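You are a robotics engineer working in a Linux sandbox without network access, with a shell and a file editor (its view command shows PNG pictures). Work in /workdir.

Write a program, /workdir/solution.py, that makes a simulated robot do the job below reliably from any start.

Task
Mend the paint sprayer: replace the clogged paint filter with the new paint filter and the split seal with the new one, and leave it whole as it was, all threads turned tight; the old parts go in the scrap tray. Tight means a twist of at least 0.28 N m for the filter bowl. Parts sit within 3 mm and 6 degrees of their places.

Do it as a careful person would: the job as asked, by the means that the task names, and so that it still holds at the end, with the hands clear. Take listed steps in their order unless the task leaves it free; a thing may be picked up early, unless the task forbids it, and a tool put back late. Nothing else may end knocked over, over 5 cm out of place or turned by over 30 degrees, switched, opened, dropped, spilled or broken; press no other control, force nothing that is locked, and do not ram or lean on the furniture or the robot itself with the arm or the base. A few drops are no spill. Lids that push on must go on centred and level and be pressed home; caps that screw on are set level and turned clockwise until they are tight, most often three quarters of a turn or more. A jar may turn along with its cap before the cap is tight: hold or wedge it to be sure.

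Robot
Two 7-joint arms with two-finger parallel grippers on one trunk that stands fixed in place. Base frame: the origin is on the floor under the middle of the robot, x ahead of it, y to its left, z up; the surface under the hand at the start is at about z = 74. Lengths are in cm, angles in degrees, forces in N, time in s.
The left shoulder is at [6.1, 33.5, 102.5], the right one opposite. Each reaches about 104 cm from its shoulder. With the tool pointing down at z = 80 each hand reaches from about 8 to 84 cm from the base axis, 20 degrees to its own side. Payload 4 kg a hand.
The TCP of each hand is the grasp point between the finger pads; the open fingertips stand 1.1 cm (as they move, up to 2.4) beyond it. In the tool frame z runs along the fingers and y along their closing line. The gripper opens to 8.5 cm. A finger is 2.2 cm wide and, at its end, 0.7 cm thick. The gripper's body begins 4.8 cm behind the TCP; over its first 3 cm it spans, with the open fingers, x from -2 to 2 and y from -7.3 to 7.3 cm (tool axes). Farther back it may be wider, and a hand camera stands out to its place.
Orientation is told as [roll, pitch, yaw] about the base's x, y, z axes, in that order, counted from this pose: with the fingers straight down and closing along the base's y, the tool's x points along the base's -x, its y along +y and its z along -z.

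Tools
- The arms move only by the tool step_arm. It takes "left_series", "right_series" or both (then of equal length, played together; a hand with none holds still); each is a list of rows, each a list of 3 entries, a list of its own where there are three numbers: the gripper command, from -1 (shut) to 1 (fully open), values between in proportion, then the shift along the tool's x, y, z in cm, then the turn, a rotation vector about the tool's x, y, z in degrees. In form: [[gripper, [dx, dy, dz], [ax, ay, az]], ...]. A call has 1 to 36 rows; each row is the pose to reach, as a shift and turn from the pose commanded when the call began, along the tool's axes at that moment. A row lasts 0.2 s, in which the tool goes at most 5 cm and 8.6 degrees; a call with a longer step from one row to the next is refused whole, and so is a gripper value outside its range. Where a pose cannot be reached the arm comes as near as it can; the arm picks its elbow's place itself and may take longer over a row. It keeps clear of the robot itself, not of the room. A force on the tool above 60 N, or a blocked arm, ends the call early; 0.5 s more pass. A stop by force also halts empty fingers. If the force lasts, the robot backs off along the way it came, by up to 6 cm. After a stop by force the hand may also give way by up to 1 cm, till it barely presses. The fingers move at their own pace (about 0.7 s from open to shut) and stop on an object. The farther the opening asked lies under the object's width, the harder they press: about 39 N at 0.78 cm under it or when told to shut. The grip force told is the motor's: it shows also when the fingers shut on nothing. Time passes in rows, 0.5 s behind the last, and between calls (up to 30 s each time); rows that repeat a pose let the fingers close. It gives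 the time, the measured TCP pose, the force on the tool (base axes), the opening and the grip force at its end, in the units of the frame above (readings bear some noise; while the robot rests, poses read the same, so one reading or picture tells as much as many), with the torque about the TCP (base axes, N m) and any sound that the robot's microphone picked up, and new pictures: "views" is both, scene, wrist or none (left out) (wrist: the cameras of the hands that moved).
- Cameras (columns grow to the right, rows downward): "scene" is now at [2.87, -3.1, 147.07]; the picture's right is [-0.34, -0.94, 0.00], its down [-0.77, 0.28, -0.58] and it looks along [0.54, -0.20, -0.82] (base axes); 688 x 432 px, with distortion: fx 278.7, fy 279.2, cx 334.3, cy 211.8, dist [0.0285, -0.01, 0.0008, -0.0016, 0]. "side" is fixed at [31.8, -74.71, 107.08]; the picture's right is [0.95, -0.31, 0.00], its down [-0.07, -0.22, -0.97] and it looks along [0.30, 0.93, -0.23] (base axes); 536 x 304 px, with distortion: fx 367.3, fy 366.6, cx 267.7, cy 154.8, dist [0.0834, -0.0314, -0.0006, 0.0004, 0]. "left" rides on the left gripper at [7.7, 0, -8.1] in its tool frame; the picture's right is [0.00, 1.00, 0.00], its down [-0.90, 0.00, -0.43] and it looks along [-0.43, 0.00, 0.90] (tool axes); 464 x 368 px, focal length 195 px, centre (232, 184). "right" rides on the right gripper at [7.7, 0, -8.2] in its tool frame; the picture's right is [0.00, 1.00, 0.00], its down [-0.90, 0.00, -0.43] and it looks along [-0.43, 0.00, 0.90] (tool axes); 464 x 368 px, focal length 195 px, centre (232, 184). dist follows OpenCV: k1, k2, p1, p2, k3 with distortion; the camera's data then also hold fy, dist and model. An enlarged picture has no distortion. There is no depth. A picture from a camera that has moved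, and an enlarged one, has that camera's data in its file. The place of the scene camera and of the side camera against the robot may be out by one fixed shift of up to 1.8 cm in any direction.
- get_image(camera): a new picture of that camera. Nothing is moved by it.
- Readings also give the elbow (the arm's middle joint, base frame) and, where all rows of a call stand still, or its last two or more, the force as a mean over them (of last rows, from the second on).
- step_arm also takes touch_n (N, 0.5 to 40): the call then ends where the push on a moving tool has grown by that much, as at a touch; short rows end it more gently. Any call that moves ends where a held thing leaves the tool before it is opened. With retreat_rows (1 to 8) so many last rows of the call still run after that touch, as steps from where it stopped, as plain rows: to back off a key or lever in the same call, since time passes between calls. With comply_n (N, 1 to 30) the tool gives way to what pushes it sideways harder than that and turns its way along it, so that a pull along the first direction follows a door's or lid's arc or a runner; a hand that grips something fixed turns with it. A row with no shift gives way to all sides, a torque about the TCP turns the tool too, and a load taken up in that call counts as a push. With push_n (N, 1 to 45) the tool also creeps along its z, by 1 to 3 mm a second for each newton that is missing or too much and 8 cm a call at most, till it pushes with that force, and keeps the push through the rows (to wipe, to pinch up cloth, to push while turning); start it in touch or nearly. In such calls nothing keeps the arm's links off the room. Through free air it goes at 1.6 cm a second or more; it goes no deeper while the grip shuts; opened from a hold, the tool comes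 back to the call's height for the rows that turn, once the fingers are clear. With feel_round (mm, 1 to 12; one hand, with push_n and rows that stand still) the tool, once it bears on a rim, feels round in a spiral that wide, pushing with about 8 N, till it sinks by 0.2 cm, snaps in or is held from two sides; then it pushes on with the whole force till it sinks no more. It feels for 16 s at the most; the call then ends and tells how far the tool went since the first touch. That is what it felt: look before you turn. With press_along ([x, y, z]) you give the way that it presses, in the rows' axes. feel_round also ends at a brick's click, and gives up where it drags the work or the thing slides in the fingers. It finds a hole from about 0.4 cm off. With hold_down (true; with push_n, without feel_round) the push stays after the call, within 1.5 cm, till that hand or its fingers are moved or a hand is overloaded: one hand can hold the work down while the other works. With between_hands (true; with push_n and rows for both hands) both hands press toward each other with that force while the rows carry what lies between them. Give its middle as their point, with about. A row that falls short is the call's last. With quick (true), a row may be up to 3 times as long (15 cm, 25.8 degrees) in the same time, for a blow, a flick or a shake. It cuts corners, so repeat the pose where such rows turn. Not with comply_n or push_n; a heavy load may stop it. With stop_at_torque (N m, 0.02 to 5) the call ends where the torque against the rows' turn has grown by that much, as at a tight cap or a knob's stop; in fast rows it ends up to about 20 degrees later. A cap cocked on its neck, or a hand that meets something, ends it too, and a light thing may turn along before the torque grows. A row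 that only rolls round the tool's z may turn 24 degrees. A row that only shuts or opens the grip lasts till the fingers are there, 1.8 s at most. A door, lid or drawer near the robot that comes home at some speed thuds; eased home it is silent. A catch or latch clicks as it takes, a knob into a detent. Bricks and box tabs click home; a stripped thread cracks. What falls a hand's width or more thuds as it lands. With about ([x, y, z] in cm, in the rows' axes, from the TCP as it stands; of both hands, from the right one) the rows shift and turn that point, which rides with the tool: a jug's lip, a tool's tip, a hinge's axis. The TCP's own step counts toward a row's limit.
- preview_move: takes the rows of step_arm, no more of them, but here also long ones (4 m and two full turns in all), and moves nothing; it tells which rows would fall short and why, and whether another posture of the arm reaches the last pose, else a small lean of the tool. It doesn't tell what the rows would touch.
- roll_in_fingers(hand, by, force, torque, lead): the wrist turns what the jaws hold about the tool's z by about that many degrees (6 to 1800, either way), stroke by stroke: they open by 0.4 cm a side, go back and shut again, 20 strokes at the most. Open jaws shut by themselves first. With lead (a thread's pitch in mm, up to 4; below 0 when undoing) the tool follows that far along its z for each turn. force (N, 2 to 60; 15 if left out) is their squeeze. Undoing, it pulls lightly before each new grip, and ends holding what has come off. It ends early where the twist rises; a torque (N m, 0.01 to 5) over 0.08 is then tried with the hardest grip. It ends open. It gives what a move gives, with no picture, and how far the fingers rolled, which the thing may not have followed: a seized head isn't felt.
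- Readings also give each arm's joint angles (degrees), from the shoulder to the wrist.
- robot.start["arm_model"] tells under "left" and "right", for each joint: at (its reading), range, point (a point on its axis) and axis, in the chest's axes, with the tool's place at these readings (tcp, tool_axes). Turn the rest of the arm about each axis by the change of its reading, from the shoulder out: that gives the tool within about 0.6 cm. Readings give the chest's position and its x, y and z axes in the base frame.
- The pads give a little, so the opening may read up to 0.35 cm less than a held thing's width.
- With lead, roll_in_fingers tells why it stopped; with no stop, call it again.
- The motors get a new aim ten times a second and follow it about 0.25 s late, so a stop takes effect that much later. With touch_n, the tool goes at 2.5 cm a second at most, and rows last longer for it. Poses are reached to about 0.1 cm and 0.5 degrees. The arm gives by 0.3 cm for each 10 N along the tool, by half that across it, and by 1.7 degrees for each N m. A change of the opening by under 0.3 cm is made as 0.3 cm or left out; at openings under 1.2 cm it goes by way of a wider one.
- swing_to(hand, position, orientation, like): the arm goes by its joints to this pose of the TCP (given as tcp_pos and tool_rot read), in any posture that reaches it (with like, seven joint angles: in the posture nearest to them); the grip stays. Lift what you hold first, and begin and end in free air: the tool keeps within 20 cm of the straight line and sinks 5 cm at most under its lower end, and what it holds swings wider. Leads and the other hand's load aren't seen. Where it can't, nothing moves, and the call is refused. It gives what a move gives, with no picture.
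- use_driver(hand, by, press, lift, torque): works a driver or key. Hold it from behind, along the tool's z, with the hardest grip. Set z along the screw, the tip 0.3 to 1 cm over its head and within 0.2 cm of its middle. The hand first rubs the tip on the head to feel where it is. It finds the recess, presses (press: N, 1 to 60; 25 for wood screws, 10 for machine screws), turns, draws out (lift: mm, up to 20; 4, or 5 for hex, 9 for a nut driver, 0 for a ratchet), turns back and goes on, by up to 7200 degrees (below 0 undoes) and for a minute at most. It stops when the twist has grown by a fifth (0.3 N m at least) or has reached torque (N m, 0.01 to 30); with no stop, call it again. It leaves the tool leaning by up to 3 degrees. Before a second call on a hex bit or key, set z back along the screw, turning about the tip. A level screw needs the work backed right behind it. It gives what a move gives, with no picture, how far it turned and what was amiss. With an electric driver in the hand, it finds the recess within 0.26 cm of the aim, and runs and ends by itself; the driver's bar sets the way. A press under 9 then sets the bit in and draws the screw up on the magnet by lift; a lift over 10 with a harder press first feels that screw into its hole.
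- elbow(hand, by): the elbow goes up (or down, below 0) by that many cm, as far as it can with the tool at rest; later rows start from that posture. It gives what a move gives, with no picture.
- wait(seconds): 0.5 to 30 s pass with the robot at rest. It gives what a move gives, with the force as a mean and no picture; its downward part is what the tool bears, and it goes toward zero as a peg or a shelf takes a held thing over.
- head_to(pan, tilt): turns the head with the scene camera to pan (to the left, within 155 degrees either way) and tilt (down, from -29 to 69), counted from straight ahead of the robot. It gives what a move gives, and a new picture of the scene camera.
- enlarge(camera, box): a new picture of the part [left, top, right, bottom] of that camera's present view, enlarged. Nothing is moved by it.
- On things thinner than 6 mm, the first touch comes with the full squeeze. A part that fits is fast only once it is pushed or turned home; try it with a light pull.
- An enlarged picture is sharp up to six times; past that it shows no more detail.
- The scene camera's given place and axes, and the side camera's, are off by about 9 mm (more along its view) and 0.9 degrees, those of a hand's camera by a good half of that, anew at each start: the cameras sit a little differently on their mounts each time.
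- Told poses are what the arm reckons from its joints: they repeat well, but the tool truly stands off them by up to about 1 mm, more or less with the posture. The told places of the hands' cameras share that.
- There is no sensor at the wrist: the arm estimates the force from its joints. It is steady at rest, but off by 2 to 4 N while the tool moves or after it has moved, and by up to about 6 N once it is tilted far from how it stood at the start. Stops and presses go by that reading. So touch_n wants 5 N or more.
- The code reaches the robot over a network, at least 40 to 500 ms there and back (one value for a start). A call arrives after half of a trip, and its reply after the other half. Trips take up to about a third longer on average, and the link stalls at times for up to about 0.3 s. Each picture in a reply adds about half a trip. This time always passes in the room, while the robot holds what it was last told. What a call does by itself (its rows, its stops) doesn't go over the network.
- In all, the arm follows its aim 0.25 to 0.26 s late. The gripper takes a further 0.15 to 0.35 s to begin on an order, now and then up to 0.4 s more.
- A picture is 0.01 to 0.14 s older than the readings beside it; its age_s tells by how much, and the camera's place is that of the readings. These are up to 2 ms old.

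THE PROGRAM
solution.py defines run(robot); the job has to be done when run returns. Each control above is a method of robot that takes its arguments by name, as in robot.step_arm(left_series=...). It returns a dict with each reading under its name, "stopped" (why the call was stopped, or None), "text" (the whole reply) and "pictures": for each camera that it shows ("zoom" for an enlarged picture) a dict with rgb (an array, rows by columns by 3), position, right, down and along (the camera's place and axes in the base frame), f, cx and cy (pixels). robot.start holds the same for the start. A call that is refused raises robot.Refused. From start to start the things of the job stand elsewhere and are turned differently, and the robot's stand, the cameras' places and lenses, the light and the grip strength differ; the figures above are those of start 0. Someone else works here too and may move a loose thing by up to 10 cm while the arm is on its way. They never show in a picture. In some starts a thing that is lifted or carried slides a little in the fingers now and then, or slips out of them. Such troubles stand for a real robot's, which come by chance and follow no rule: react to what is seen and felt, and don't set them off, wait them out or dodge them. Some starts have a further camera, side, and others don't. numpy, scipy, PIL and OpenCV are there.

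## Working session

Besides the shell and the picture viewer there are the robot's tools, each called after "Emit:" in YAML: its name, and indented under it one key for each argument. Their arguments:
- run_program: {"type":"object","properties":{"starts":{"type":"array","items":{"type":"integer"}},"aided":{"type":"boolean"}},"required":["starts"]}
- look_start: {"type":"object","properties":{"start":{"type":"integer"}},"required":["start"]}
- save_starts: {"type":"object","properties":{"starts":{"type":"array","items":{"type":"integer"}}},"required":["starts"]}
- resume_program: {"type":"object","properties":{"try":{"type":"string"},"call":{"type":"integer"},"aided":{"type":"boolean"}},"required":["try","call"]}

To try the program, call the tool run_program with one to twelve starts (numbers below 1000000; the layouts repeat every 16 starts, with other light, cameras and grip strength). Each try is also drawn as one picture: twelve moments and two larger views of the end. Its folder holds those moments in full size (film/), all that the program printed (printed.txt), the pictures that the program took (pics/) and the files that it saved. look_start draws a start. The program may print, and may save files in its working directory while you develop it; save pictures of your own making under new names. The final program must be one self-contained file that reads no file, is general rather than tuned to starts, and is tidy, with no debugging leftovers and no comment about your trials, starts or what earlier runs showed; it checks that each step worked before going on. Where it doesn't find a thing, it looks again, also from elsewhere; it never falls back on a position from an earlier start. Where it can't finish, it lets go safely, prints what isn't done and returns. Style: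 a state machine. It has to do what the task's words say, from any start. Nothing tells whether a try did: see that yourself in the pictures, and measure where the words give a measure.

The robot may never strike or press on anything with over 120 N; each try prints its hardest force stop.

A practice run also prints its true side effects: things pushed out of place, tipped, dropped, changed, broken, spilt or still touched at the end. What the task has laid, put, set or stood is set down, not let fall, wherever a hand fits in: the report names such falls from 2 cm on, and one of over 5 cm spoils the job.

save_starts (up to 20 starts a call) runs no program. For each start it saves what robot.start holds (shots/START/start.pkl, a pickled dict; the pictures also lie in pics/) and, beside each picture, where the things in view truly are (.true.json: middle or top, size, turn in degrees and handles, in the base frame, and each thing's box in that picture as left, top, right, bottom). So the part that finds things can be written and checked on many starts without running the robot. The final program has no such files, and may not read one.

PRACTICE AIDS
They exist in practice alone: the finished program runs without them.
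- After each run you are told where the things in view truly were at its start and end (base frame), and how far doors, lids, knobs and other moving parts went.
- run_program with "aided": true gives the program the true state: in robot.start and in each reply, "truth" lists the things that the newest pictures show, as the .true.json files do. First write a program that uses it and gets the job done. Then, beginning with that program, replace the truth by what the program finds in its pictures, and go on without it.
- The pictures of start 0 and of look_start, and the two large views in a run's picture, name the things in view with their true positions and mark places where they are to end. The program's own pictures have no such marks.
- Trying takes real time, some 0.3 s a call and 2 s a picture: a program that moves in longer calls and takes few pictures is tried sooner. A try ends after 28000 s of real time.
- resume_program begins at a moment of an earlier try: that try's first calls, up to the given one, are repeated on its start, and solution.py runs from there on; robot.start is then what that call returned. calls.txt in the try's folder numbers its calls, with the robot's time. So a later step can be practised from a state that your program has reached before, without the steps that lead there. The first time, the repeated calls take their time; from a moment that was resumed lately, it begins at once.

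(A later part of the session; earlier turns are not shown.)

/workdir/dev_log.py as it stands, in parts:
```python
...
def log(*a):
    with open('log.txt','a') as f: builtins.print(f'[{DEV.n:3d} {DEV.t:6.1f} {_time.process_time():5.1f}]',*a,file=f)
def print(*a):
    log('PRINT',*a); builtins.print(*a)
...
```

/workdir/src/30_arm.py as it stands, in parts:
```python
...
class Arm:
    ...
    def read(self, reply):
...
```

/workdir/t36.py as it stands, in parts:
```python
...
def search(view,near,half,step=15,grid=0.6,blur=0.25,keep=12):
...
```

```bash
cd /workdir && grep -v '^\[.*\] *$' runs/070_start619/log.txt | cut -c1-230 | sed -n '1,200p' | grep -n -i -E "STATE|DROPPED|LOCATED|feeling|see |stopped|swing" | sed -n '8,70p'
```

```text
10:[ 51   85.9   6.3] see new filter [70.84  2.57 77.66] [0. 0. 1.] 0.91 2 truth ([70.9, 2.5, 77.6], 0)
11:[ 51   85.9   6.3] LOCATED new filter True [70.85  2.59 77.6 ] [0. 0. 1.] truth ([70.9, 2.5, 77.6], 0)
12:[ 51   85.9   6.3] STATE decide
13:[ 51   85.9   6.3] STATE take_off_bowl
15:[ 56   95.5   8.2] see bowl [58.94 10.08 84.58] [ 0. -0.  1.] 0.77 1 truth ([59.0, 10.0, 84.6], 0)
17:[ 73  260.1   8.6] STATE recover
18:[ 78  271.6   8.6] STATE decide
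19:[ 78  271.6   8.6] STATE find_part
20:[ 80  275.0  15.7] see bowl [68.37 13.22 76.  ] [-0.89  0.45  0.02] 0.7 11 truth ([68.4, 13.2, 76.6], 91)
21:[ 82  284.4  21.6] see bowl [68.44 13.34 76.31] [-0.91  0.41  0.05] 0.71 9 truth ([68.4, 13.2, 76.6], 91)
22:[ 82  284.4  21.6] LOCATED bowl True [68.39 13.26 76.49] [-0.91  0.41  0.  ] truth ([68.4, 13.2, 76.6], 91)
23:[ 82  284.4  21.6] STATE decide
24:[ 82  284.4  21.6] STATE look_over
25:[ 84  292.0  22.0] STATE decide
26:[ 84  292.0  22.0] STATE find_part
27:[ 86  294.4  23.1] see old filter [58.94 10.07 83.44] [-0.01  0.01  1.  ] 0.98 1 truth None
28:[ 88  297.8  26.0] see old filter [59.07  9.92 83.56] [0.09 0.07 0.99] 0.26 3 truth None
29:[ 90  303.6  27.5] see old filter [58.83  9.92 84.22] [-0.08 -0.04  1.  ] 0.31 2 truth None
30:[ 92  306.6  29.4] see old filter [58.98 10.05 84.11] [-0. -0.  1.] 0.35 2 truth None
31:[ 94  312.6  32.2] see old filter [59.19  9.74 84.48] [0. 0. 1.] 0.72 2 truth None
32:[ 96  318.2  34.3] see old filter [59.24 10.21 84.44] [0.07 0.06 1.  ] 0.34 3 truth None
33:[ 98  323.2  35.7] see old filter [58.8   9.99 84.78] [-0.04  0.02  1.  ] 0.42 3 truth None
34:[100  327.0  38.2] see old filter [58.49  9.98 84.74] [-0.12  0.08  0.99] 0.73 2 truth None
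35:[102  331.9  39.7] see old filter [58.85  9.89 85.04] [ 0. -0.  1.] 0.38 3 truth None
36:[104  336.6  41.6] see old filter [59.15 10.23 84.44] [0.05 0.05 1.  ] 0.3 3 truth None
37:[106  341.8  45.8] see old filter [59.14  9.75 84.47] [0. 0. 1.] 0.57 5 truth None
38:[108  349.3  46.7] see old filter [58.91 10.21 84.49] [-0.01  0.03  1.  ] 0.4 2 truth None
39:[110  353.4  49.1] see old filter [59.21 10.14 84.31] [0.08 0.05 1.  ] 0.28 2 truth None
40:[112  358.0  52.6] see old filter [58.93 10.12 84.52] [0. 0. 1.] 0.57 4 truth None
41:[114  363.8  55.5] see old filter [58.99 10.11 84.45] [0. 0. 1.] 0.28 2 truth None
42:[116  369.6  56.7] see old filter [58.86 10.28 84.5 ] [-0.02  0.06  1.  ] 0.36 3 truth None
43:[118  375.1  60.3] see old filter [59.3   9.6  84.59] [ 0.1  -0.04  0.99] 0.67 4 truth None
44:[120  380.9  61.1] see old filter [58.97 10.17 84.52] [0.01 0.03 1.  ] 0.39 2 truth None
45:[122  384.9  63.2] see old filter [59.13  9.7  84.55] [ 0.03 -0.12  0.99] 0.24 3 truth None
46:[125  393.3  67.6] see old filter [ 42.97 -34.97  78.03] [-0.12  0.12  0.99] 0.78 4 truth None
47:[127  400.1  69.6] see old filter [ 40.82 -36.83  75.93] [ 1.  0. -0.] 0.34 2 truth None
48:[129  404.6  73.3] see old filter [ 49.79 -37.13  75.63] [-0.11  0.98  0.16] 0.56 6 truth None
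49:[135  419.4  74.3] LOCATED old filter True [ 49.97 -37.03  75.65] [-0.06  0.99  0.15] truth None
50:[135  419.4  74.3] STATE decide
51:[135  419.4  74.3] STATE find_part
52:[137  423.9  74.9] see new filter [70.78  2.47 78.21] [ 0. -0.  1.] 1.0 1 truth ([70.9, 2.5, 77.6], 0)
53:[139  426.9  76.2] see new filter [70.8   2.4  77.61] [0.01 0.01 1.  ] 0.98 3 truth ([70.9, 2.5, 77.6], 0)
54:[139  426.9  76.2] LOCATED new filter True [70.8  2.4 77.6] [0. 0. 1.] truth ([70.9, 2.5, 77.6], 0)
55:[139  426.9  76.2] STATE decide
56:[139  426.9  76.2] STATE bring_out
58:[152  465.4  88.0] see bowl [68.31 13.04 76.49] [-0.9   0.43  0.  ] 0.76 1 truth ([68.4, 13.2, 76.6], 91)
60:[163  485.0  88.8] see bowl [ 64.07 -13.24  81.08] [-0.52  0.86  0.01] 0.64 1 truth ([64.2, -13.2, 81.1], 91)
62:[173  500.2  89.2] see bowl [ 64.17 -13.12  76.63] [-0.5   0.87 -0.01] 0.76 1 truth ([64.3, -13.1, 76.6], 91)
63:[173  500.2  89.2] STATE decide
64:[173  500.2  89.2] STATE bring_out
66:[186  539.7 103.4] see bowl [ 64.29 -13.12  76.43] [-0.49  0.87  0.  ] 0.64 1 truth ([64.3, -13.1, 76.6], 91)
68:[198  559.2 104.3] see bowl [69.77 10.84 83.91] [-0.03 -0.01  1.  ] 0.66 1 truth ([69.8, 10.7, 84.1], 1)
70:[208  574.9 104.6] see bowl [69.68 10.64 79.27] [ 0.   -0.02  1.  ] 0.66 1 truth ([69.7, 10.7, 79.4], 0)
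71:[208  574.9 104.6] STATE decide
72:[208  574.9 104.6] STATE scrap_filter
74:[212  592.9 105.7] PRINT scrap_filter: the right hand was stopped: stopped in row 9 (right hand): the force on the tool changed by as much as was asked; the commanded pose now lies on the row's line, as far along as the tool got
75:[212  592.9 105.7] STATE recover
76:[216  602.4 105.8] STATE decide
77:[216  602.4 105.8] STATE find_part
78:[218  604.4 107.5] see old filter [ 44.65 -31.79  75.38] [ 1. -0.  0.] 0.37 1 truth None
79:[224  623.4 110.2] see old filter [59.19  9.71 84.68] [0.05 0.02 1.  ] 0.68 2 truth None
80:[226  628.3 112.3] see old filter [59.24 10.14 84.42] [0.07 0.04 1.  ] 0.36 3 truth None
81:[228  633.7 113.4] see old filter [59.05  9.91 84.97] [0.05 0.01 1.  ] 0.29 3 truth None
```

View /workdir/runs/070_start619/film.png

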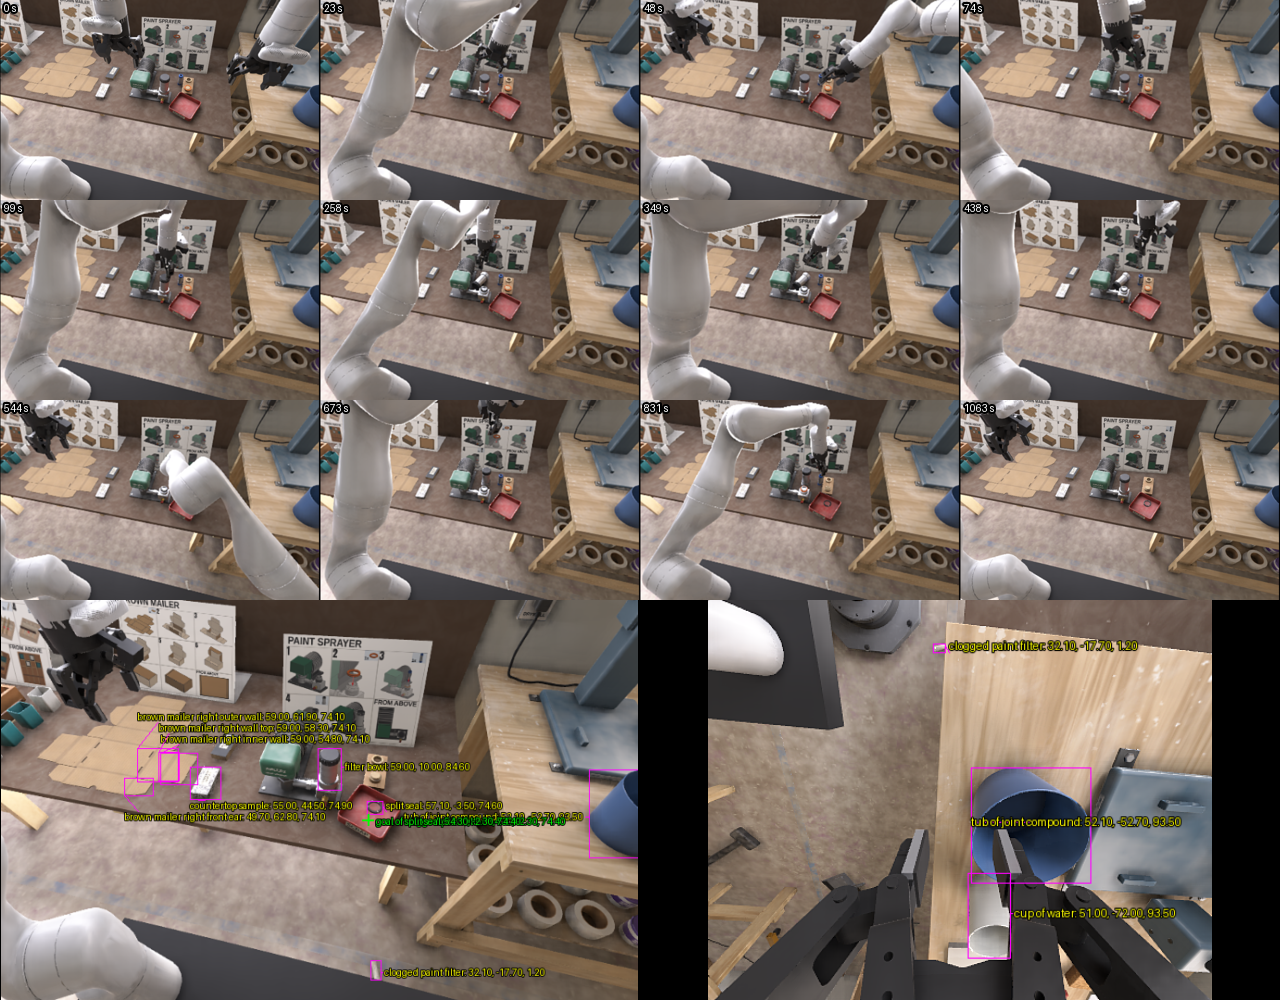

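```bash
cd /workdir && cut -c1-200 runs/070_start610/log.txt | sed -n '14,60p'; echo; cut -c1-200 runs/070_start611/log.txt | grep -n -A70 "STATE fit_filter" | grep -v "STATE decide" | sed -n '1,75p'
```

```text
[ 52  105.5   6.7] STATE take_off_bowl
[ 55  113.3   7.2] places [(13.4, [73.0, 35.0]), (14.1, [77.0, 35.0]), (18.6, [70.0, 36.0]), (21.1, [79.0, 38.0]), (23.1, [66.0, 36.0]), (26.0, [62.0, 35.0]), (27.4, [65.0, 33.0]), (32.3, [59.0, 34.0]
[ 55  113.3   8.0] GRIP bowl left slant 0 centre [0.   0.   4.83] at [59.08  9.93 89.43] lean [0. 0.] hd 45 posture [ 12.7  67.4 103.9  10.6] risk 0.0 part [59.08  9.93 84.6 ] truth ([59.0, 10.0, 84.6
[ 58  120.2   8.1] see bowl [58.94  9.96 84.62] [-0. -0.  1.] 0.72 1 truth ([59.0, 10.0, 84.6], 0)
[ 63  192.7   8.1] roll_in_fingers {'hand': 'left', 'by': -1480.0, 'force': 30, 'lead': -2} -> ['fingers rolled: -840.0', 'strokes: 5']
[ 64  266.4   8.1] roll_in_fingers {'hand': 'left', 'by': -640.0, 'force': 30, 'lead': -2} -> ['fingers rolled: -640.0', 'strokes: 5']
[ 70  279.9   8.5] step_arm {'views': 'none'} -> ['heard: thud']
[ 71  281.9   8.5] DROPPED bowl 0.94 [73.15 35.14 86.28]
[ 71  281.9   8.5] PRINT take_off_bowl: dev drop
[ 71  281.9   8.5] STATE recover
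[ 76  294.6   8.5] STATE decide
[ 76  294.6   8.5] STATE find_part
[ 78  298.1  13.2] see bowl [72.76 42.86 77.19] [-0.91  0.2  -0.37] 0.36 3 truth ([92.5, 47.4, 76.6], 92)
[ 82  312.6  19.2] see bowl [67.07 14.43 76.57] [-0.  1. -0.] 0.41 1 truth ([92.5, 47.4, 76.6], 92)
[ 84  318.8  27.3] see bowl [68.82 -1.66 76.  ] [-1.    0.    0.04] 0.56 1 truth ([92.5, 47.4, 76.6], 92)
[ 86  329.6  32.2] see bowl [69.98  7.24 76.68] [ 1.    0.02 -0.  ] 0.7 4 truth ([92.5, 47.4, 76.6], 92)
[ 86  329.6  32.2] LOCATED bowl True [69.86  7.18 76.89] [1.   0.02 0.  ] truth ([92.5, 47.4, 76.6], 92)
[ 86  329.6  32.2] STATE decide
[ 86  329.6  32.2] STATE look_over
[ 88  336.9  32.5] STATE decide
[ 88  336.9  32.5] STATE find_part
[ 90  339.5  33.8] see old filter [59.02  9.87 84.4 ] [0. 0. 1.] 0.91 2 truth ([59.0, 10.0, 84.4], 0)
[ 92  343.5  34.9] see old filter [58.96  9.87 84.4 ] [0. 0. 1.] 0.88 2 truth ([59.0, 10.0, 84.4], 0)
[ 92  343.5  34.9] LOCATED old filter True [58.96  9.87 84.4 ] [0. 0. 1.] truth ([59.0, 10.0, 84.4], 0)
[ 92  343.5  34.9] STATE decide
[ 92  343.5  34.9] STATE find_part
[ 95  352.2  35.5] see new filter [ 75.68 -11.11  78.22] [-0. -0.  1.] 1.0 1 truth ([75.7, -11.0, 77.6], 0)
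[ 97  355.3  36.8] see new filter [ 75.69 -11.12  77.65] [ 0.   -0.01  1.  ] 0.98 3 truth ([75.7, -11.0, 77.6], 0)
[ 97  355.3  36.8] LOCATED new filter True [ 75.7  -11.14  77.6 ] [0. 0. 1.] truth ([75.7, -11.0, 77.6], 0)
[ 97  355.3  36.8] STATE decide
[ 97  355.3  36.8] STATE bring_out
[108  381.7  39.0] places [(13.4, [73.0, 35.0]), (14.0, [83.0, 32.0]), (14.1, [77.0, 35.0]), (14.6, [81.0, 35.0]), (16.3, [86.0, 35.0]), (16.9, [83.0, 37.0]), (17.5, [83.0, 29.0]), (18.3, [70.0, 36.0]
[108  381.7  51.2] GRIP bowl left slant 90 centre [-4.1   0.    0.93] at [73.95  7.5  77.79] lean [-15.  -0.] hd -179 posture [  3.1  70.6 -14.9   4.5] risk 2.6 part [69.86  7.18 76.89] truth ([92.5, 
[111  401.1  51.4] see bowl [69.69  7.13 76.88] [1.   0.04 0.  ] 0.16 1 truth ([92.5, 47.4, 76.6], 92)
[111  401.1  51.4] PRINT bring_out: the bowl is not where it was
[111  401.1  51.4] STATE recover
[114  408.9  51.5] STATE decide
[114  408.9  51.5] STATE find_part
[116  413.0  57.6] see bowl [71.42  7.2  79.25] [ 0.88 -0.03 -0.47] 0.39 9 truth ([92.5, 47.4, 76.6], 92)
[118  421.4  64.5] see bowl [69.83 14.18 76.49] [ 1.   -0.01  0.07] 0.49 12 truth ([92.5, 47.4, 76.6], 92)
[120  431.2  67.5] see bowl [66.86 14.52 76.71] [-0.07  1.    0.  ] 0.29 1 truth ([92.5, 47.4, 76.6], 92)
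[122  437.6  75.8] see bowl [67.29 -2.81 76.96] [-1.   -0.06  0.  ] 0.43 1 truth ([92.5, 47.4, 76.6], 92)
[124  448.2  85.4] see bowl [67.86 15.   79.1 ] [-0.9   0.04 -0.43] 0.44 2 truth ([92.5, 47.4, 76.6], 92)
[126  460.7  93.7] see bowl [68.22 -1.16 78.92] [-0.86 -0.02 -0.5 ] 0.49 2 truth ([92.5, 47.4, 76.6], 92)
[128  471.9 104.3] see bowl [69.61 44.27 76.45] [ 1.   -0.03 -0.07] 0.65 7 truth ([92.5, 47.4, 76.6], 92)
[130  484.5 106.9] see bowl [69.94 44.51 75.69] [ 1.   -0.04 -0.03] 0.45 1 truth ([92.5, 47.4, 76.6], 92)
[132  490.5 109.2] see bowl [69.49 44.8  76.34] [ 0.99 -0.1  -0.05] 0.42 1 truth ([92.5, 47.4, 76.6], 92)

90:[234  624.4  75.6] STATE fit_filter
91-[234  624.4  75.8] PRINT fit_filter: no hand fits round the new filter
92-[234  624.4  75.8] STATE bring_out
93-[245  648.1  78.0] places [(13.3, [73.0, 25.0]), (13.7, [80.0, -22.0]), (14.0, [76.0, 25.0]), (14.0, [83.0, 23.0]), (14.0, [82.0, -19.0]), (14.6, [80.0, 25.0]), (15.2, [85.0, 20.0]), (15.5, [76.0, 2.0
94-[245  648.1  95.1] GRIP new filter left slant 60 centre [0.   0.   2.19] at [79.75 -5.85 77.08] lean [-25. -17.] hd -55 posture [   3.8   44.9 -140.5    8.9] risk 22.2 part [80.38 -6.75 75.18] truth (
95-[249  676.8  95.3] see new filter [80.2  -6.83 75.21] [-0.57  0.82 -0.01] 0.98 1 truth ([80.3, -6.9, 75.2], 90)
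96-[262  700.4  95.9] HOVER new filter [ 76.16 -20.69  77.6 ] [ 0. -0.  1.] lean [ -0. -60.] hd 180 posture [   5.1   49.1 -107.4   87.7] risk 2.9 open 2.31
97-[263  700.4  96.2] see new filter [ 76.01 -20.6   82.03] [-0.  0.  1.] 0.93 1 truth ([76.0, -20.8, 81.9], 180)
98-[270  712.6  96.2] LOWER gap 0.15 F [-0.7  1.9 -1.1] open 2.31
99-[273  716.3  96.5] see new filter [ 76.2  -20.94  77.7 ] [0. 0. 1.] 0.86 1 truth ([76.1, -21.1, 77.6], 180)
101:[273  716.3  96.5] STATE fit_filter
102-[273  716.3  96.9] GRIP new filter right slant -15 centre [0.6  0.   3.46] at [ 75.95 -20.78  81.1 ] lean [ -8. -13.] hd -30 posture [   8.4   56.7 -123.1   24.9] risk 0.9 part [ 76.23 -20.94  77.6 ] 
103-[277  729.6  97.1] see new filter [ 76.25 -21.09  77.69] [ 0.02 -0.01  1.  ] 0.97 1 truth ([76.1, -21.1, 77.6], 180)
104-[287  747.5  97.2] HOVER new filter [58.93  0.1  84.4 ] [0. 0. 1.] lean [ -4. -14.] hd -15 posture [  15.    55.5 -110.4   27.2] risk 0.0 open 2.31
105-[289  748.6  97.6] see new filter [59.7  -0.16 89.31] [ 0.01 -0.    1.  ] 0.86 1 truth ([59.8, -0.2, 89.0], 180)
106-[289  748.6  97.6] sight new filter [0.71 0.   3.01] [-0.26  0.   -0.96] neck [59.16 -0.06 74.  ] 0.75
107-[297  759.7  97.7] LOWER gap 1.26 F [ 0.5  1.6 -0.1] open 2.31
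108-[297  759.7  97.7] fit gap new filter 1.26 foot [59.16 -0.06 74.  ] nudge 0 0
109-[298  765.6  97.7] step_arm {'views': 'none', 'push_n': 8, 'feel_round': 4, 'press_along': [0.2571327931546962, 6.938893903907228e-18, 0.9663760793213294]} -> ['the right tool went since the first tou
110-[298  765.6  97.7] after feel_round 0.37 [-0.29  0.28  0.37] [ 0.4  1.1 -0.4]
111-[302  769.9  98.0] see new filter [59.21 -0.08 88.88] [-0.01 -0.    1.  ] 0.83 1 truth ([59.3, -0.1, 88.5], 179)
112-[302  769.9  98.0] sight new filter [ 0.71 -0.02  2.99] [-0.26 -0.   -0.97] neck [59.15 -0.01 74.  ] 0.68
113-[309  779.9  98.0] LOWER gap 1.26 F [ 0.   1.  -0.6] open 2.31
114-[309  779.9  98.0] fit gap new filter 1.26 foot [59.15 -0.01 74.  ] nudge 0 0
115-[310  785.9  98.0] step_arm {'views': 'none', 'push_n': 8, 'feel_round': 4, 'press_along': [0.2655561174868088, 0.005047968666607644, 0.9640821886528519]} -> ['the right tool went since the first touc
116-[310  785.9  98.0] after feel_round 0.4 [-0.29  0.22  0.4 ] [ 1.3  0.5 -1.1]
117-[314  790.1  98.4] see new filter [59.12 -0.01 88.85] [0. 0. 1.] 0.87 1 truth ([59.2, -0.1, 88.5], 180)
118-[314  790.1  98.5] sight new filter [ 0.71 -0.02  2.99] [-0.25 -0.   -0.97] neck [59.19 -0.04 74.  ] 0.77
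119-[324  803.9  98.5] LOWER gap 1.0 F [ 0.7  1.  -2. ] open 2.31
120-[324  803.9  98.5] fit gap new filter 1.0 foot [59.19 -0.04 74.  ] nudge 1 0
121-[325  812.6  98.5] step_arm {'views': 'none', 'push_n': 8, 'feel_round': 4, 'press_along': [0.2605045086426483, 0.001685066769171982, 0.9654711603806898]} -> ['the right tool went since the first touc
122-[325  812.6  98.5] after feel_round 0.39 [-0.34 -0.15  0.39] [-0.2  2.3 -0.7]
123-[329  816.8  98.9] see new filter [58.99 -0.02 88.9 ] [ 0. -0.  1.] 0.87 1 truth ([59.1, -0.1, 88.5], 180)
124-[329  816.8  98.9] sight new filter [ 0.73 -0.03  2.96] [-0.25 -0.   -0.97] neck [58.91 -0.06 74.  ] 0.64
125-[339  830.6  98.9] LOWER gap 1.15 F [-0.2  1.6  0.1] open 2.31
126-[339  830.6  98.9] fit gap new filter 1.15 foot [58.91 -0.06 74.  ] nudge -1 0
127-[340  838.9  98.9] step_arm {'views': 'none', 'push_n': 8, 'feel_round': 4, 'press_along': [0.24530738587880252, -0.0033839957825935255, 0.9694394437023136]} -> ['the right tool went since the first t
128-[340  838.9  98.9] after feel_round 0.41 [-0.15 -0.12  0.41] [ 0.4  1.  -1.4]
129-[344  843.1  99.3] see new filter [60.05 -0.28 88.84] [0.04 0.   1.  ] 0.87 1 truth ([60.1, -0.4, 88.5], 177)
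130-[344  843.1  99.3] sight new filter [0.78 0.   2.94] [-0.29  0.01 -0.96] neck [59.    0.09 74.  ] 0.52
131-[351  853.6  99.3] LOWER gap 1.07 F [-0.4  1.2 -1.5] open 2.31
132-[351  853.6  99.3] fit gap new filter 1.07 foot [59.    0.09 74.  ] nudge 0 1
133-[352  871.4  99.3] after feel_round 0.38 [-0.18  0.3   0.38] [  0.7 -10.1   9.7]
134-[356  875.6  99.7] see new filter [59.03 -0.1  88.85] [-0.02  0.    1.  ] 0.85 1 truth ([59.1, -0.1, 88.5], 179)
135-[356  875.6  99.8] sight new filter [ 0.71 -0.01  3.01] [-0.27  0.01 -0.96] neck [59.16 -0.01 74.  ] 0.7
136-[363  885.8  99.8] LOWER gap 1.2 F [-0.9  1.3 -1.3] open 2.31
137-[363  885.8  99.8] fit gap new filter 1.2 foot [59.16 -0.01 74.  ] nudge 0 -1
138-[364  890.8  99.8] step_arm {'views': 'none', 'push_n': 8, 'feel_round': 4, 'press_along': [0.27563735581699916, 0.0, 0.9612616959383189]} -> ['the right tool went since the first touch: [-0.24, -0.18
139-[364  890.8  99.8] after feel_round 0.36 [-0.31 -0.14  0.36] [-1.1  1.5 -0.6]
140-[366  893.9  99.8] PRINT fit_filter: the new filter does not go home
141-[366  893.9  99.8] STATE recover
142-[376  909.1 101.5] places [(13.7, [80.0, -22.0]), (14.2, [82.0, -19.0]), (14.7, [76.0, 0.0]), (14.9, [78.0, 26.0]), (15.2, [72.0, 26.0]), (15.4, [84.0, 25.0]), (15.7, [78.0, -4.0]), (16.0, [80.0, -25.
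143-[377  928.8 116.8] HOVER new filter [ 76.16 -21.89  77.6 ] [ 0. -0.  1.] lean [ -8. -14.] hd -30 posture [   9.1   54.  -122.5   26. ] risk 1.3 open 2.31
144-[378  928.8 117.1] see new filter [ 76.16 -21.86  81.99] [ 0. -0.  1.] 0.86 1 truth ([76.1, -21.9, 81.7], 180)
145-[384  938.9 117.1] LOWER gap 0.32 F [1.1 0.7 0.6] open 2.31
146-[387  942.6 117.4] see new filter [ 76.3  -21.95  77.73] [ 0.02 -0.01  1.  ] 0.98 1 truth ([76.2, -21.9, 77.6], 180)
148:[389  948.6 117.4] STATE fit_filter
149-[389  948.6 117.8] GRIP new filter right slant -30 centre [1.15 0.   3.23] at [ 75.85 -21.68  80.97] lean [-15. -26.] hd -30 posture [ 14.2  42.5 -96.3  51.2] risk 0.5 part [ 76.39 -21.99  77.6 ] trut
150-[392  954.8 117.9] see new filter [ 76.31 -21.9   77.74] [ 0.02 -0.01  1.  ] 0.99 1 truth ([76.2, -21.9, 77.6], 180)
151-[401  970.9 118.1] HOVER new filter [58.93  0.1  84.4 ] [-0.  0.  1.] lean [  0. -30.] hd 0 posture [ 23.1  37.2 -95.4  54.8] risk 0.0 open 2.31
152-[403  972.0 118.4] see new filter [59.22  0.04 88.92] [ 0.04 -0.01  1.  ] 0.91 1 truth ([58.9, 0.0, 88.9], 180)
153-[403  972.0 118.5] sight new filter [ 1.01 -0.02  3.31] [-0.54 -0.01 -0.84] neck [58.98 -0.04 74.  ] 0.62
154-[413  987.6 118.5] LOWER gap 0.08 F [-0.2  1.5 -1.2] open 2.31
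155-[413  987.6 118.5] fit gap new filter 0.08 foot [58.98 -0.04 74.  ] nudge 0 0
156-[416  991.3 118.8] see new filter [58.97  0.02 84.66] [0.01 0.   1.  ] 0.73 1 truth ([59.0, 0.0, 84.4], 180)
158-[416  991.3 118.8] STATE put_on_bowl
159-[416  991.3 118.8] GRIP bowl right slant 0 centre [0.   0.   4.83] at [68.61 -4.92 84.23] lean [0. 0.] hd -30 posture [   4.3   78.1 -121.9   10.3] risk 0.0 part [68.61 -4.92 79.4 ] truth ([68.6, -5.0
160-[420  997.4 119.0] see bowl [68.7  -5.04 79.51] [ 0. -0.  1.] 0.75 1 truth ([68.6, -5.0, 79.4], 0)
161-[430 1014.2 119.2] HOVER bowl [58.93  0.1  85.4 ] [0. 0. 1.] lean [0. 0.] hd -30 posture [   8.9   74.  -112.2   10.2] risk 0.0 open 4.88
162-[432 1015.5 120.4] see bowl [60.74 -0.89 94.96] [-0.  0.  1.] 0.75 1 truth ([60.6, -0.8, 94.8], 0)
163-[432 1015.5 120.5] sight bowl [ 0.04 -0.01  4.71] [-0. -0. -1.] neck [58.97 -0.18 74.  ] 0.98
164-[442 1034.1 120.6] LOWER gap 0.17 F [-0.5  1.4 -3.6] open 4.88
165-[442 1034.1 120.6] fit gap bowl 0.17 foot [58.97 -0.18 74.  ] nudge 0 0
166-[443 1104.7 120.6] roll_in_fingers {'hand': 'right', 'by': 1800, 'force': 30, 'lead': 2, 'torque': 0.5} -> ['fingers rolled: 1020.0', 'strokes: 6']
167-[444 1161.0 120.6] roll_in_fingers {'hand': 'right', 'by': 1800, 'force': 30, 'lead': 2, 'torque': 0.5} -> ['fingers rolled: 414.0', 'strokes: 5', 'stopped: the twist at the wrist rose to the torque a
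```

```bash
cd /workdir && python - <<'E'
import glob,re,collections
G=collections.defaultdict(list)
for f in sorted(glob.glob('runs/0[4-7]*/log.txt')):
    L=open(f).read().splitlines()
    for i,l in enumerate(L):
        m=re.search(r'fit gap (new seal|new filter|bowl) ([-\d.]+)',l)
        if m:
            a=[re.search(r'after feel_round ([-\d.]+)',x) for x in L[i+1:i+3]]
            a=[float(x[1]) for x in a if x]
            G[m[1]].append((float(m[2]),a[0] if a else None,f[5:17]))
for k,v in G.items():
    print(k,len(v))
    print(' direct',sorted(round(x[0],2) for x in v if x[1] is None))
    print(' felt',[x for x in v if x[1] is not None])
E
```

```text
new seal 60
 direct [-0.18, -0.03, -0.02, -0.02, -0.01, 0.0, 0.0, 0.0, 0.0, 0.01, 0.01, 0.02, 0.02, 0.03, 0.03, 0.03, 0.04, 0.04, 0.04, 0.05, 0.05, 0.05, 0.05, 0.05, 0.05, 0.05, 0.05, 0.05, 0.05, 0.06, 0.06, 0.06, 0.07, 0.07, 0.07, 0.08, 0.08, 0.09, 0.09, 0.09, 0.09, 0.09, 0.1, 0.11, 0.12, 0.14, 0.14, 0.22, 0.24]
 felt [(0.89, -0.05, '048_start6/l'), (0.78, -0.2, '049_start2/l'), (0.87, -0.01, '053_start1/l'), (0.87, -0.06, '053_start4/l'), (0.89, 0.13, '054_start8/l'), (0.93, -0.0, '062_start3/l'), (0.96, 0.03, '068_start502'), (0.81, 0.3, '068_start504'), (0.92, -0.03, '068_start508'), (0.81, 0.02, '068_start509'), (0.9, -0.01, '068_start510')]
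new filter 67
 direct [-0.08, -0.07, -0.07, -0.05, -0.05, -0.04, -0.03, -0.02, -0.01, -0.01, 0.01, 0.02, 0.02, 0.02, 0.03, 0.03, 0.03, 0.04, 0.04, 0.05, 0.05, 0.05, 0.05, 0.06, 0.07, 0.08, 0.09, 0.1, 0.11, 0.13, 0.13, 0.14, 0.14, 0.15, 0.15, 0.16]
 felt [(0.68, -0.02, '048_start0/l'), (0.82, 0.07, '048_start10/'), (0.7, -0.04, '048_start13/'), (1.18, 0.32, '048_start3/l'), (0.75, 0.05, '048_start8/l'), (0.82, 0.13, '049_start4/l'), (0.61, -0.01, '053_start1/l'), (0.67, -0.03, '053_start1/l'), (0.92, 0.2, '053_start3/l'), (0.75, 0.13, '053_start4/l'), (0.4, 0.04, '053_start6/l'), (0.7, -0.14, '054_start2/l'), (0.72, 0.01, '054_start300'), (0.61, -0.11, '054_start301'), (0.76, 0.1, '054_start303'), (0.36, -0.11, '054_start304'), (0.74, 0.07, '054_start305'), (0.72, 0.1, '054_start314'), (0.61, -0.22, '062_start5/l'), (1.0, 0.23, '064_start7/l'), (1.03, 0.17, '068_start503'), (0.75, -0.0, '068_start504'), (0.65, -0.03, '068_start508'), (0.74, 0.1, '068_start511'), (0.7, -0.05, '069_start615'), (1.26, 0.37, '070_start611'), (1.26, 0.4, '070_start611'), (1.0, 0.39, '070_start611'), (1.15, 0.41, '070_start611'), (1.07, 0.38, '070_start611'), (1.2, 0.36, '070_start611')]
bowl 58
 direct [-0.09, -0.06, -0.03, -0.03, -0.03, -0.03, -0.02, -0.01, -0.01, -0.01, -0.0, 0.0, 0.0, 0.01, 0.01, 0.01, 0.01, 0.02, 0.02, 0.02, 0.02, 0.02, 0.02, 0.03, 0.03, 0.03, 0.03, 0.03, 0.03, 0.03, 0.04, 0.04, 0.04, 0.04, 0.04, 0.05, 0.05, 0.05, 0.05, 0.06, 0.06, 0.06, 0.07, 0.07, 0.07, 0.07, 0.08, 0.08, 0.08, 0.09, 0.09, 0.09, 0.1, 0.11, 0.12, 0.13, 0.17]
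 felt [(0.97, 0.82, '068_start504')]
```

```bash
cd /workdir && python - <<'E'
import glob,re,collections
import numpy as np
G=collections.defaultdict(list)
for f in sorted(glob.glob('runs/0[4-7]*/log.txt')):
    L=open(f).read().splitlines()
    for i,l in enumerate(L):
        m=re.search(r'LOCATED (\w+ \w+|bowl) True \[([^\]]*)\].*truth (.*)',l)
        if m:
            c=np.array(m[2].split(),float)
            t=re.search(r'\[([^\]]*)\]',m[3])
            good=t is not None and np.linalg.norm(np.array(t[1].split(','),float)-c)<2.5
            s=[re.search(r'see %s .*\] ([\d.]+) \d+ truth'%m[1],x) for x in L[i-2:i]]
            s=[float(x[1]) for x in s if x]
            G[m[1],good].append((s[-1] if s else None,s[0] if s else None,f[5:17]))
for k,v in sorted(G.items()):
    v=[x for x in v if x[0] is not None]
    print(k,len(v),sorted(v)[:14])
E
```

```text
('bowl', np.False_) 2 [(0.7, 0.56, '070_start610'), (0.81, 0.72, '049_start7/l')]
('bowl', np.True_) 203 [(0.57, 0.76, '050_start3/l'), (0.58, 0.6, '053_start6/l'), (0.58, 0.79, '050_start4/l'), (0.59, 0.81, '049_start4/l'), (0.6, 0.56, '049_start3/l'), (0.6, 0.75, '049_start6/l'), (0.61, 0.57, '049_start3/l'), (0.63, 0.77, '049_start6/l'), (0.63, 0.9, '069_start610'), (0.64, 0.78, '049_start6/l'), (0.64, 0.83, '049_start0/l'), (0.65, 0.77, '049_start3/l'), (0.65, 0.78, '049_start6/l'), (0.65, 0.8, '049_start6/l')]
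('new filter', np.True_) 266 [(0.63, 0.86, '069_start612'), (0.65, 0.8, '053_start4/l'), (0.65, 0.92, '069_start612'), (0.72, 0.71, '049_start4/l'), (0.76, 0.92, '049_start0/l'), (0.76, 0.93, '050_start4/l'), (0.78, 0.91, '049_start4/l'), (0.8, 0.92, '069_start612'), (0.81, 1.0, '049_start7/l'), (0.84, 0.92, '069_start611'), (0.84, 0.93, '053_start4/l'), (0.84, 1.0, '054_start301'), (0.85, 0.99, '069_start611'), (0.85, 1.0, '054_start309')]
('new seal', np.True_) 15 [(0.87, 0.98, '049_start1/l'), (0.87, 1.0, '049_start1/l'), (0.89, 1.0, '049_start1/l'), (0.9, 1.0, '049_start1/l'), (0.9, 1.0, '049_start1/l'), (0.92, 1.0, '062_start11/'), (0.99, 0.99, '062_start3/l'), (0.99, 1.0, '049_start4/l'), (1.0, 0.86, '049_start2/l'), (1.0, 0.96, '062_start7/l'), (1.0, 1.0, '049_start7/l'), (1.0, 1.0, '062_start0/l'), (1.0, 1.0, '062_start13/'), (1.0, 1.0, '062_start5/l')]
('old filter', False) 4 [(0.56, 0.34, '070_start619'), (0.56, 0.95, '053_start7/l'), (0.58, 0.31, '069_start614'), (1.0, 0.89, '069_start619')]
('old filter', np.True_) 103 [(0.6, 0.38, '069_start610'), (0.66, 0.77, '062_start2/l'), (0.66, 1.0, '062_start9/l'), (0.7, 1.0, '049_start2/l'), (0.7, 1.0, '062_start0/l'), (0.71, 0.98, '053_start9/l'), (0.71, 1.0, '049_start1/l'), (0.71, 1.0, '049_start4/l'), (0.74, 0.34, '069_start611'), (0.74, 1.0, '062_start11/'), (0.74, 1.0, '062_start7/l'), (0.75, 0.89, '049_start3/l'), (0.75, 1.0, '049_start1/l'), (0.78, 0.9, '049_start6/l')]
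('old seal', np.True_) 21 [(0.56, 0.51, '062_start7/l'), (0.57, 0.65, '049_start7/l'), (0.71, 0.69, '069_start612'), (0.76, 1.0, '062_start2/l'), (0.85, 1.0, '049_start7/l'), (0.86, 0.79, '062_start0/l'), (0.89, 0.86, '069_start609'), (0.89, 0.93, '049_start4/l'), (0.89, 1.0, '062_start13/'), (0.9, 0.5, '049_start7/l'), (0.9, 0.88, '069_start621'), (0.92, 0.93, '053_start6/l'), (0.94, 0.54, '062_start7/l'), (0.94, 0.76, '053_start1/l')]
```

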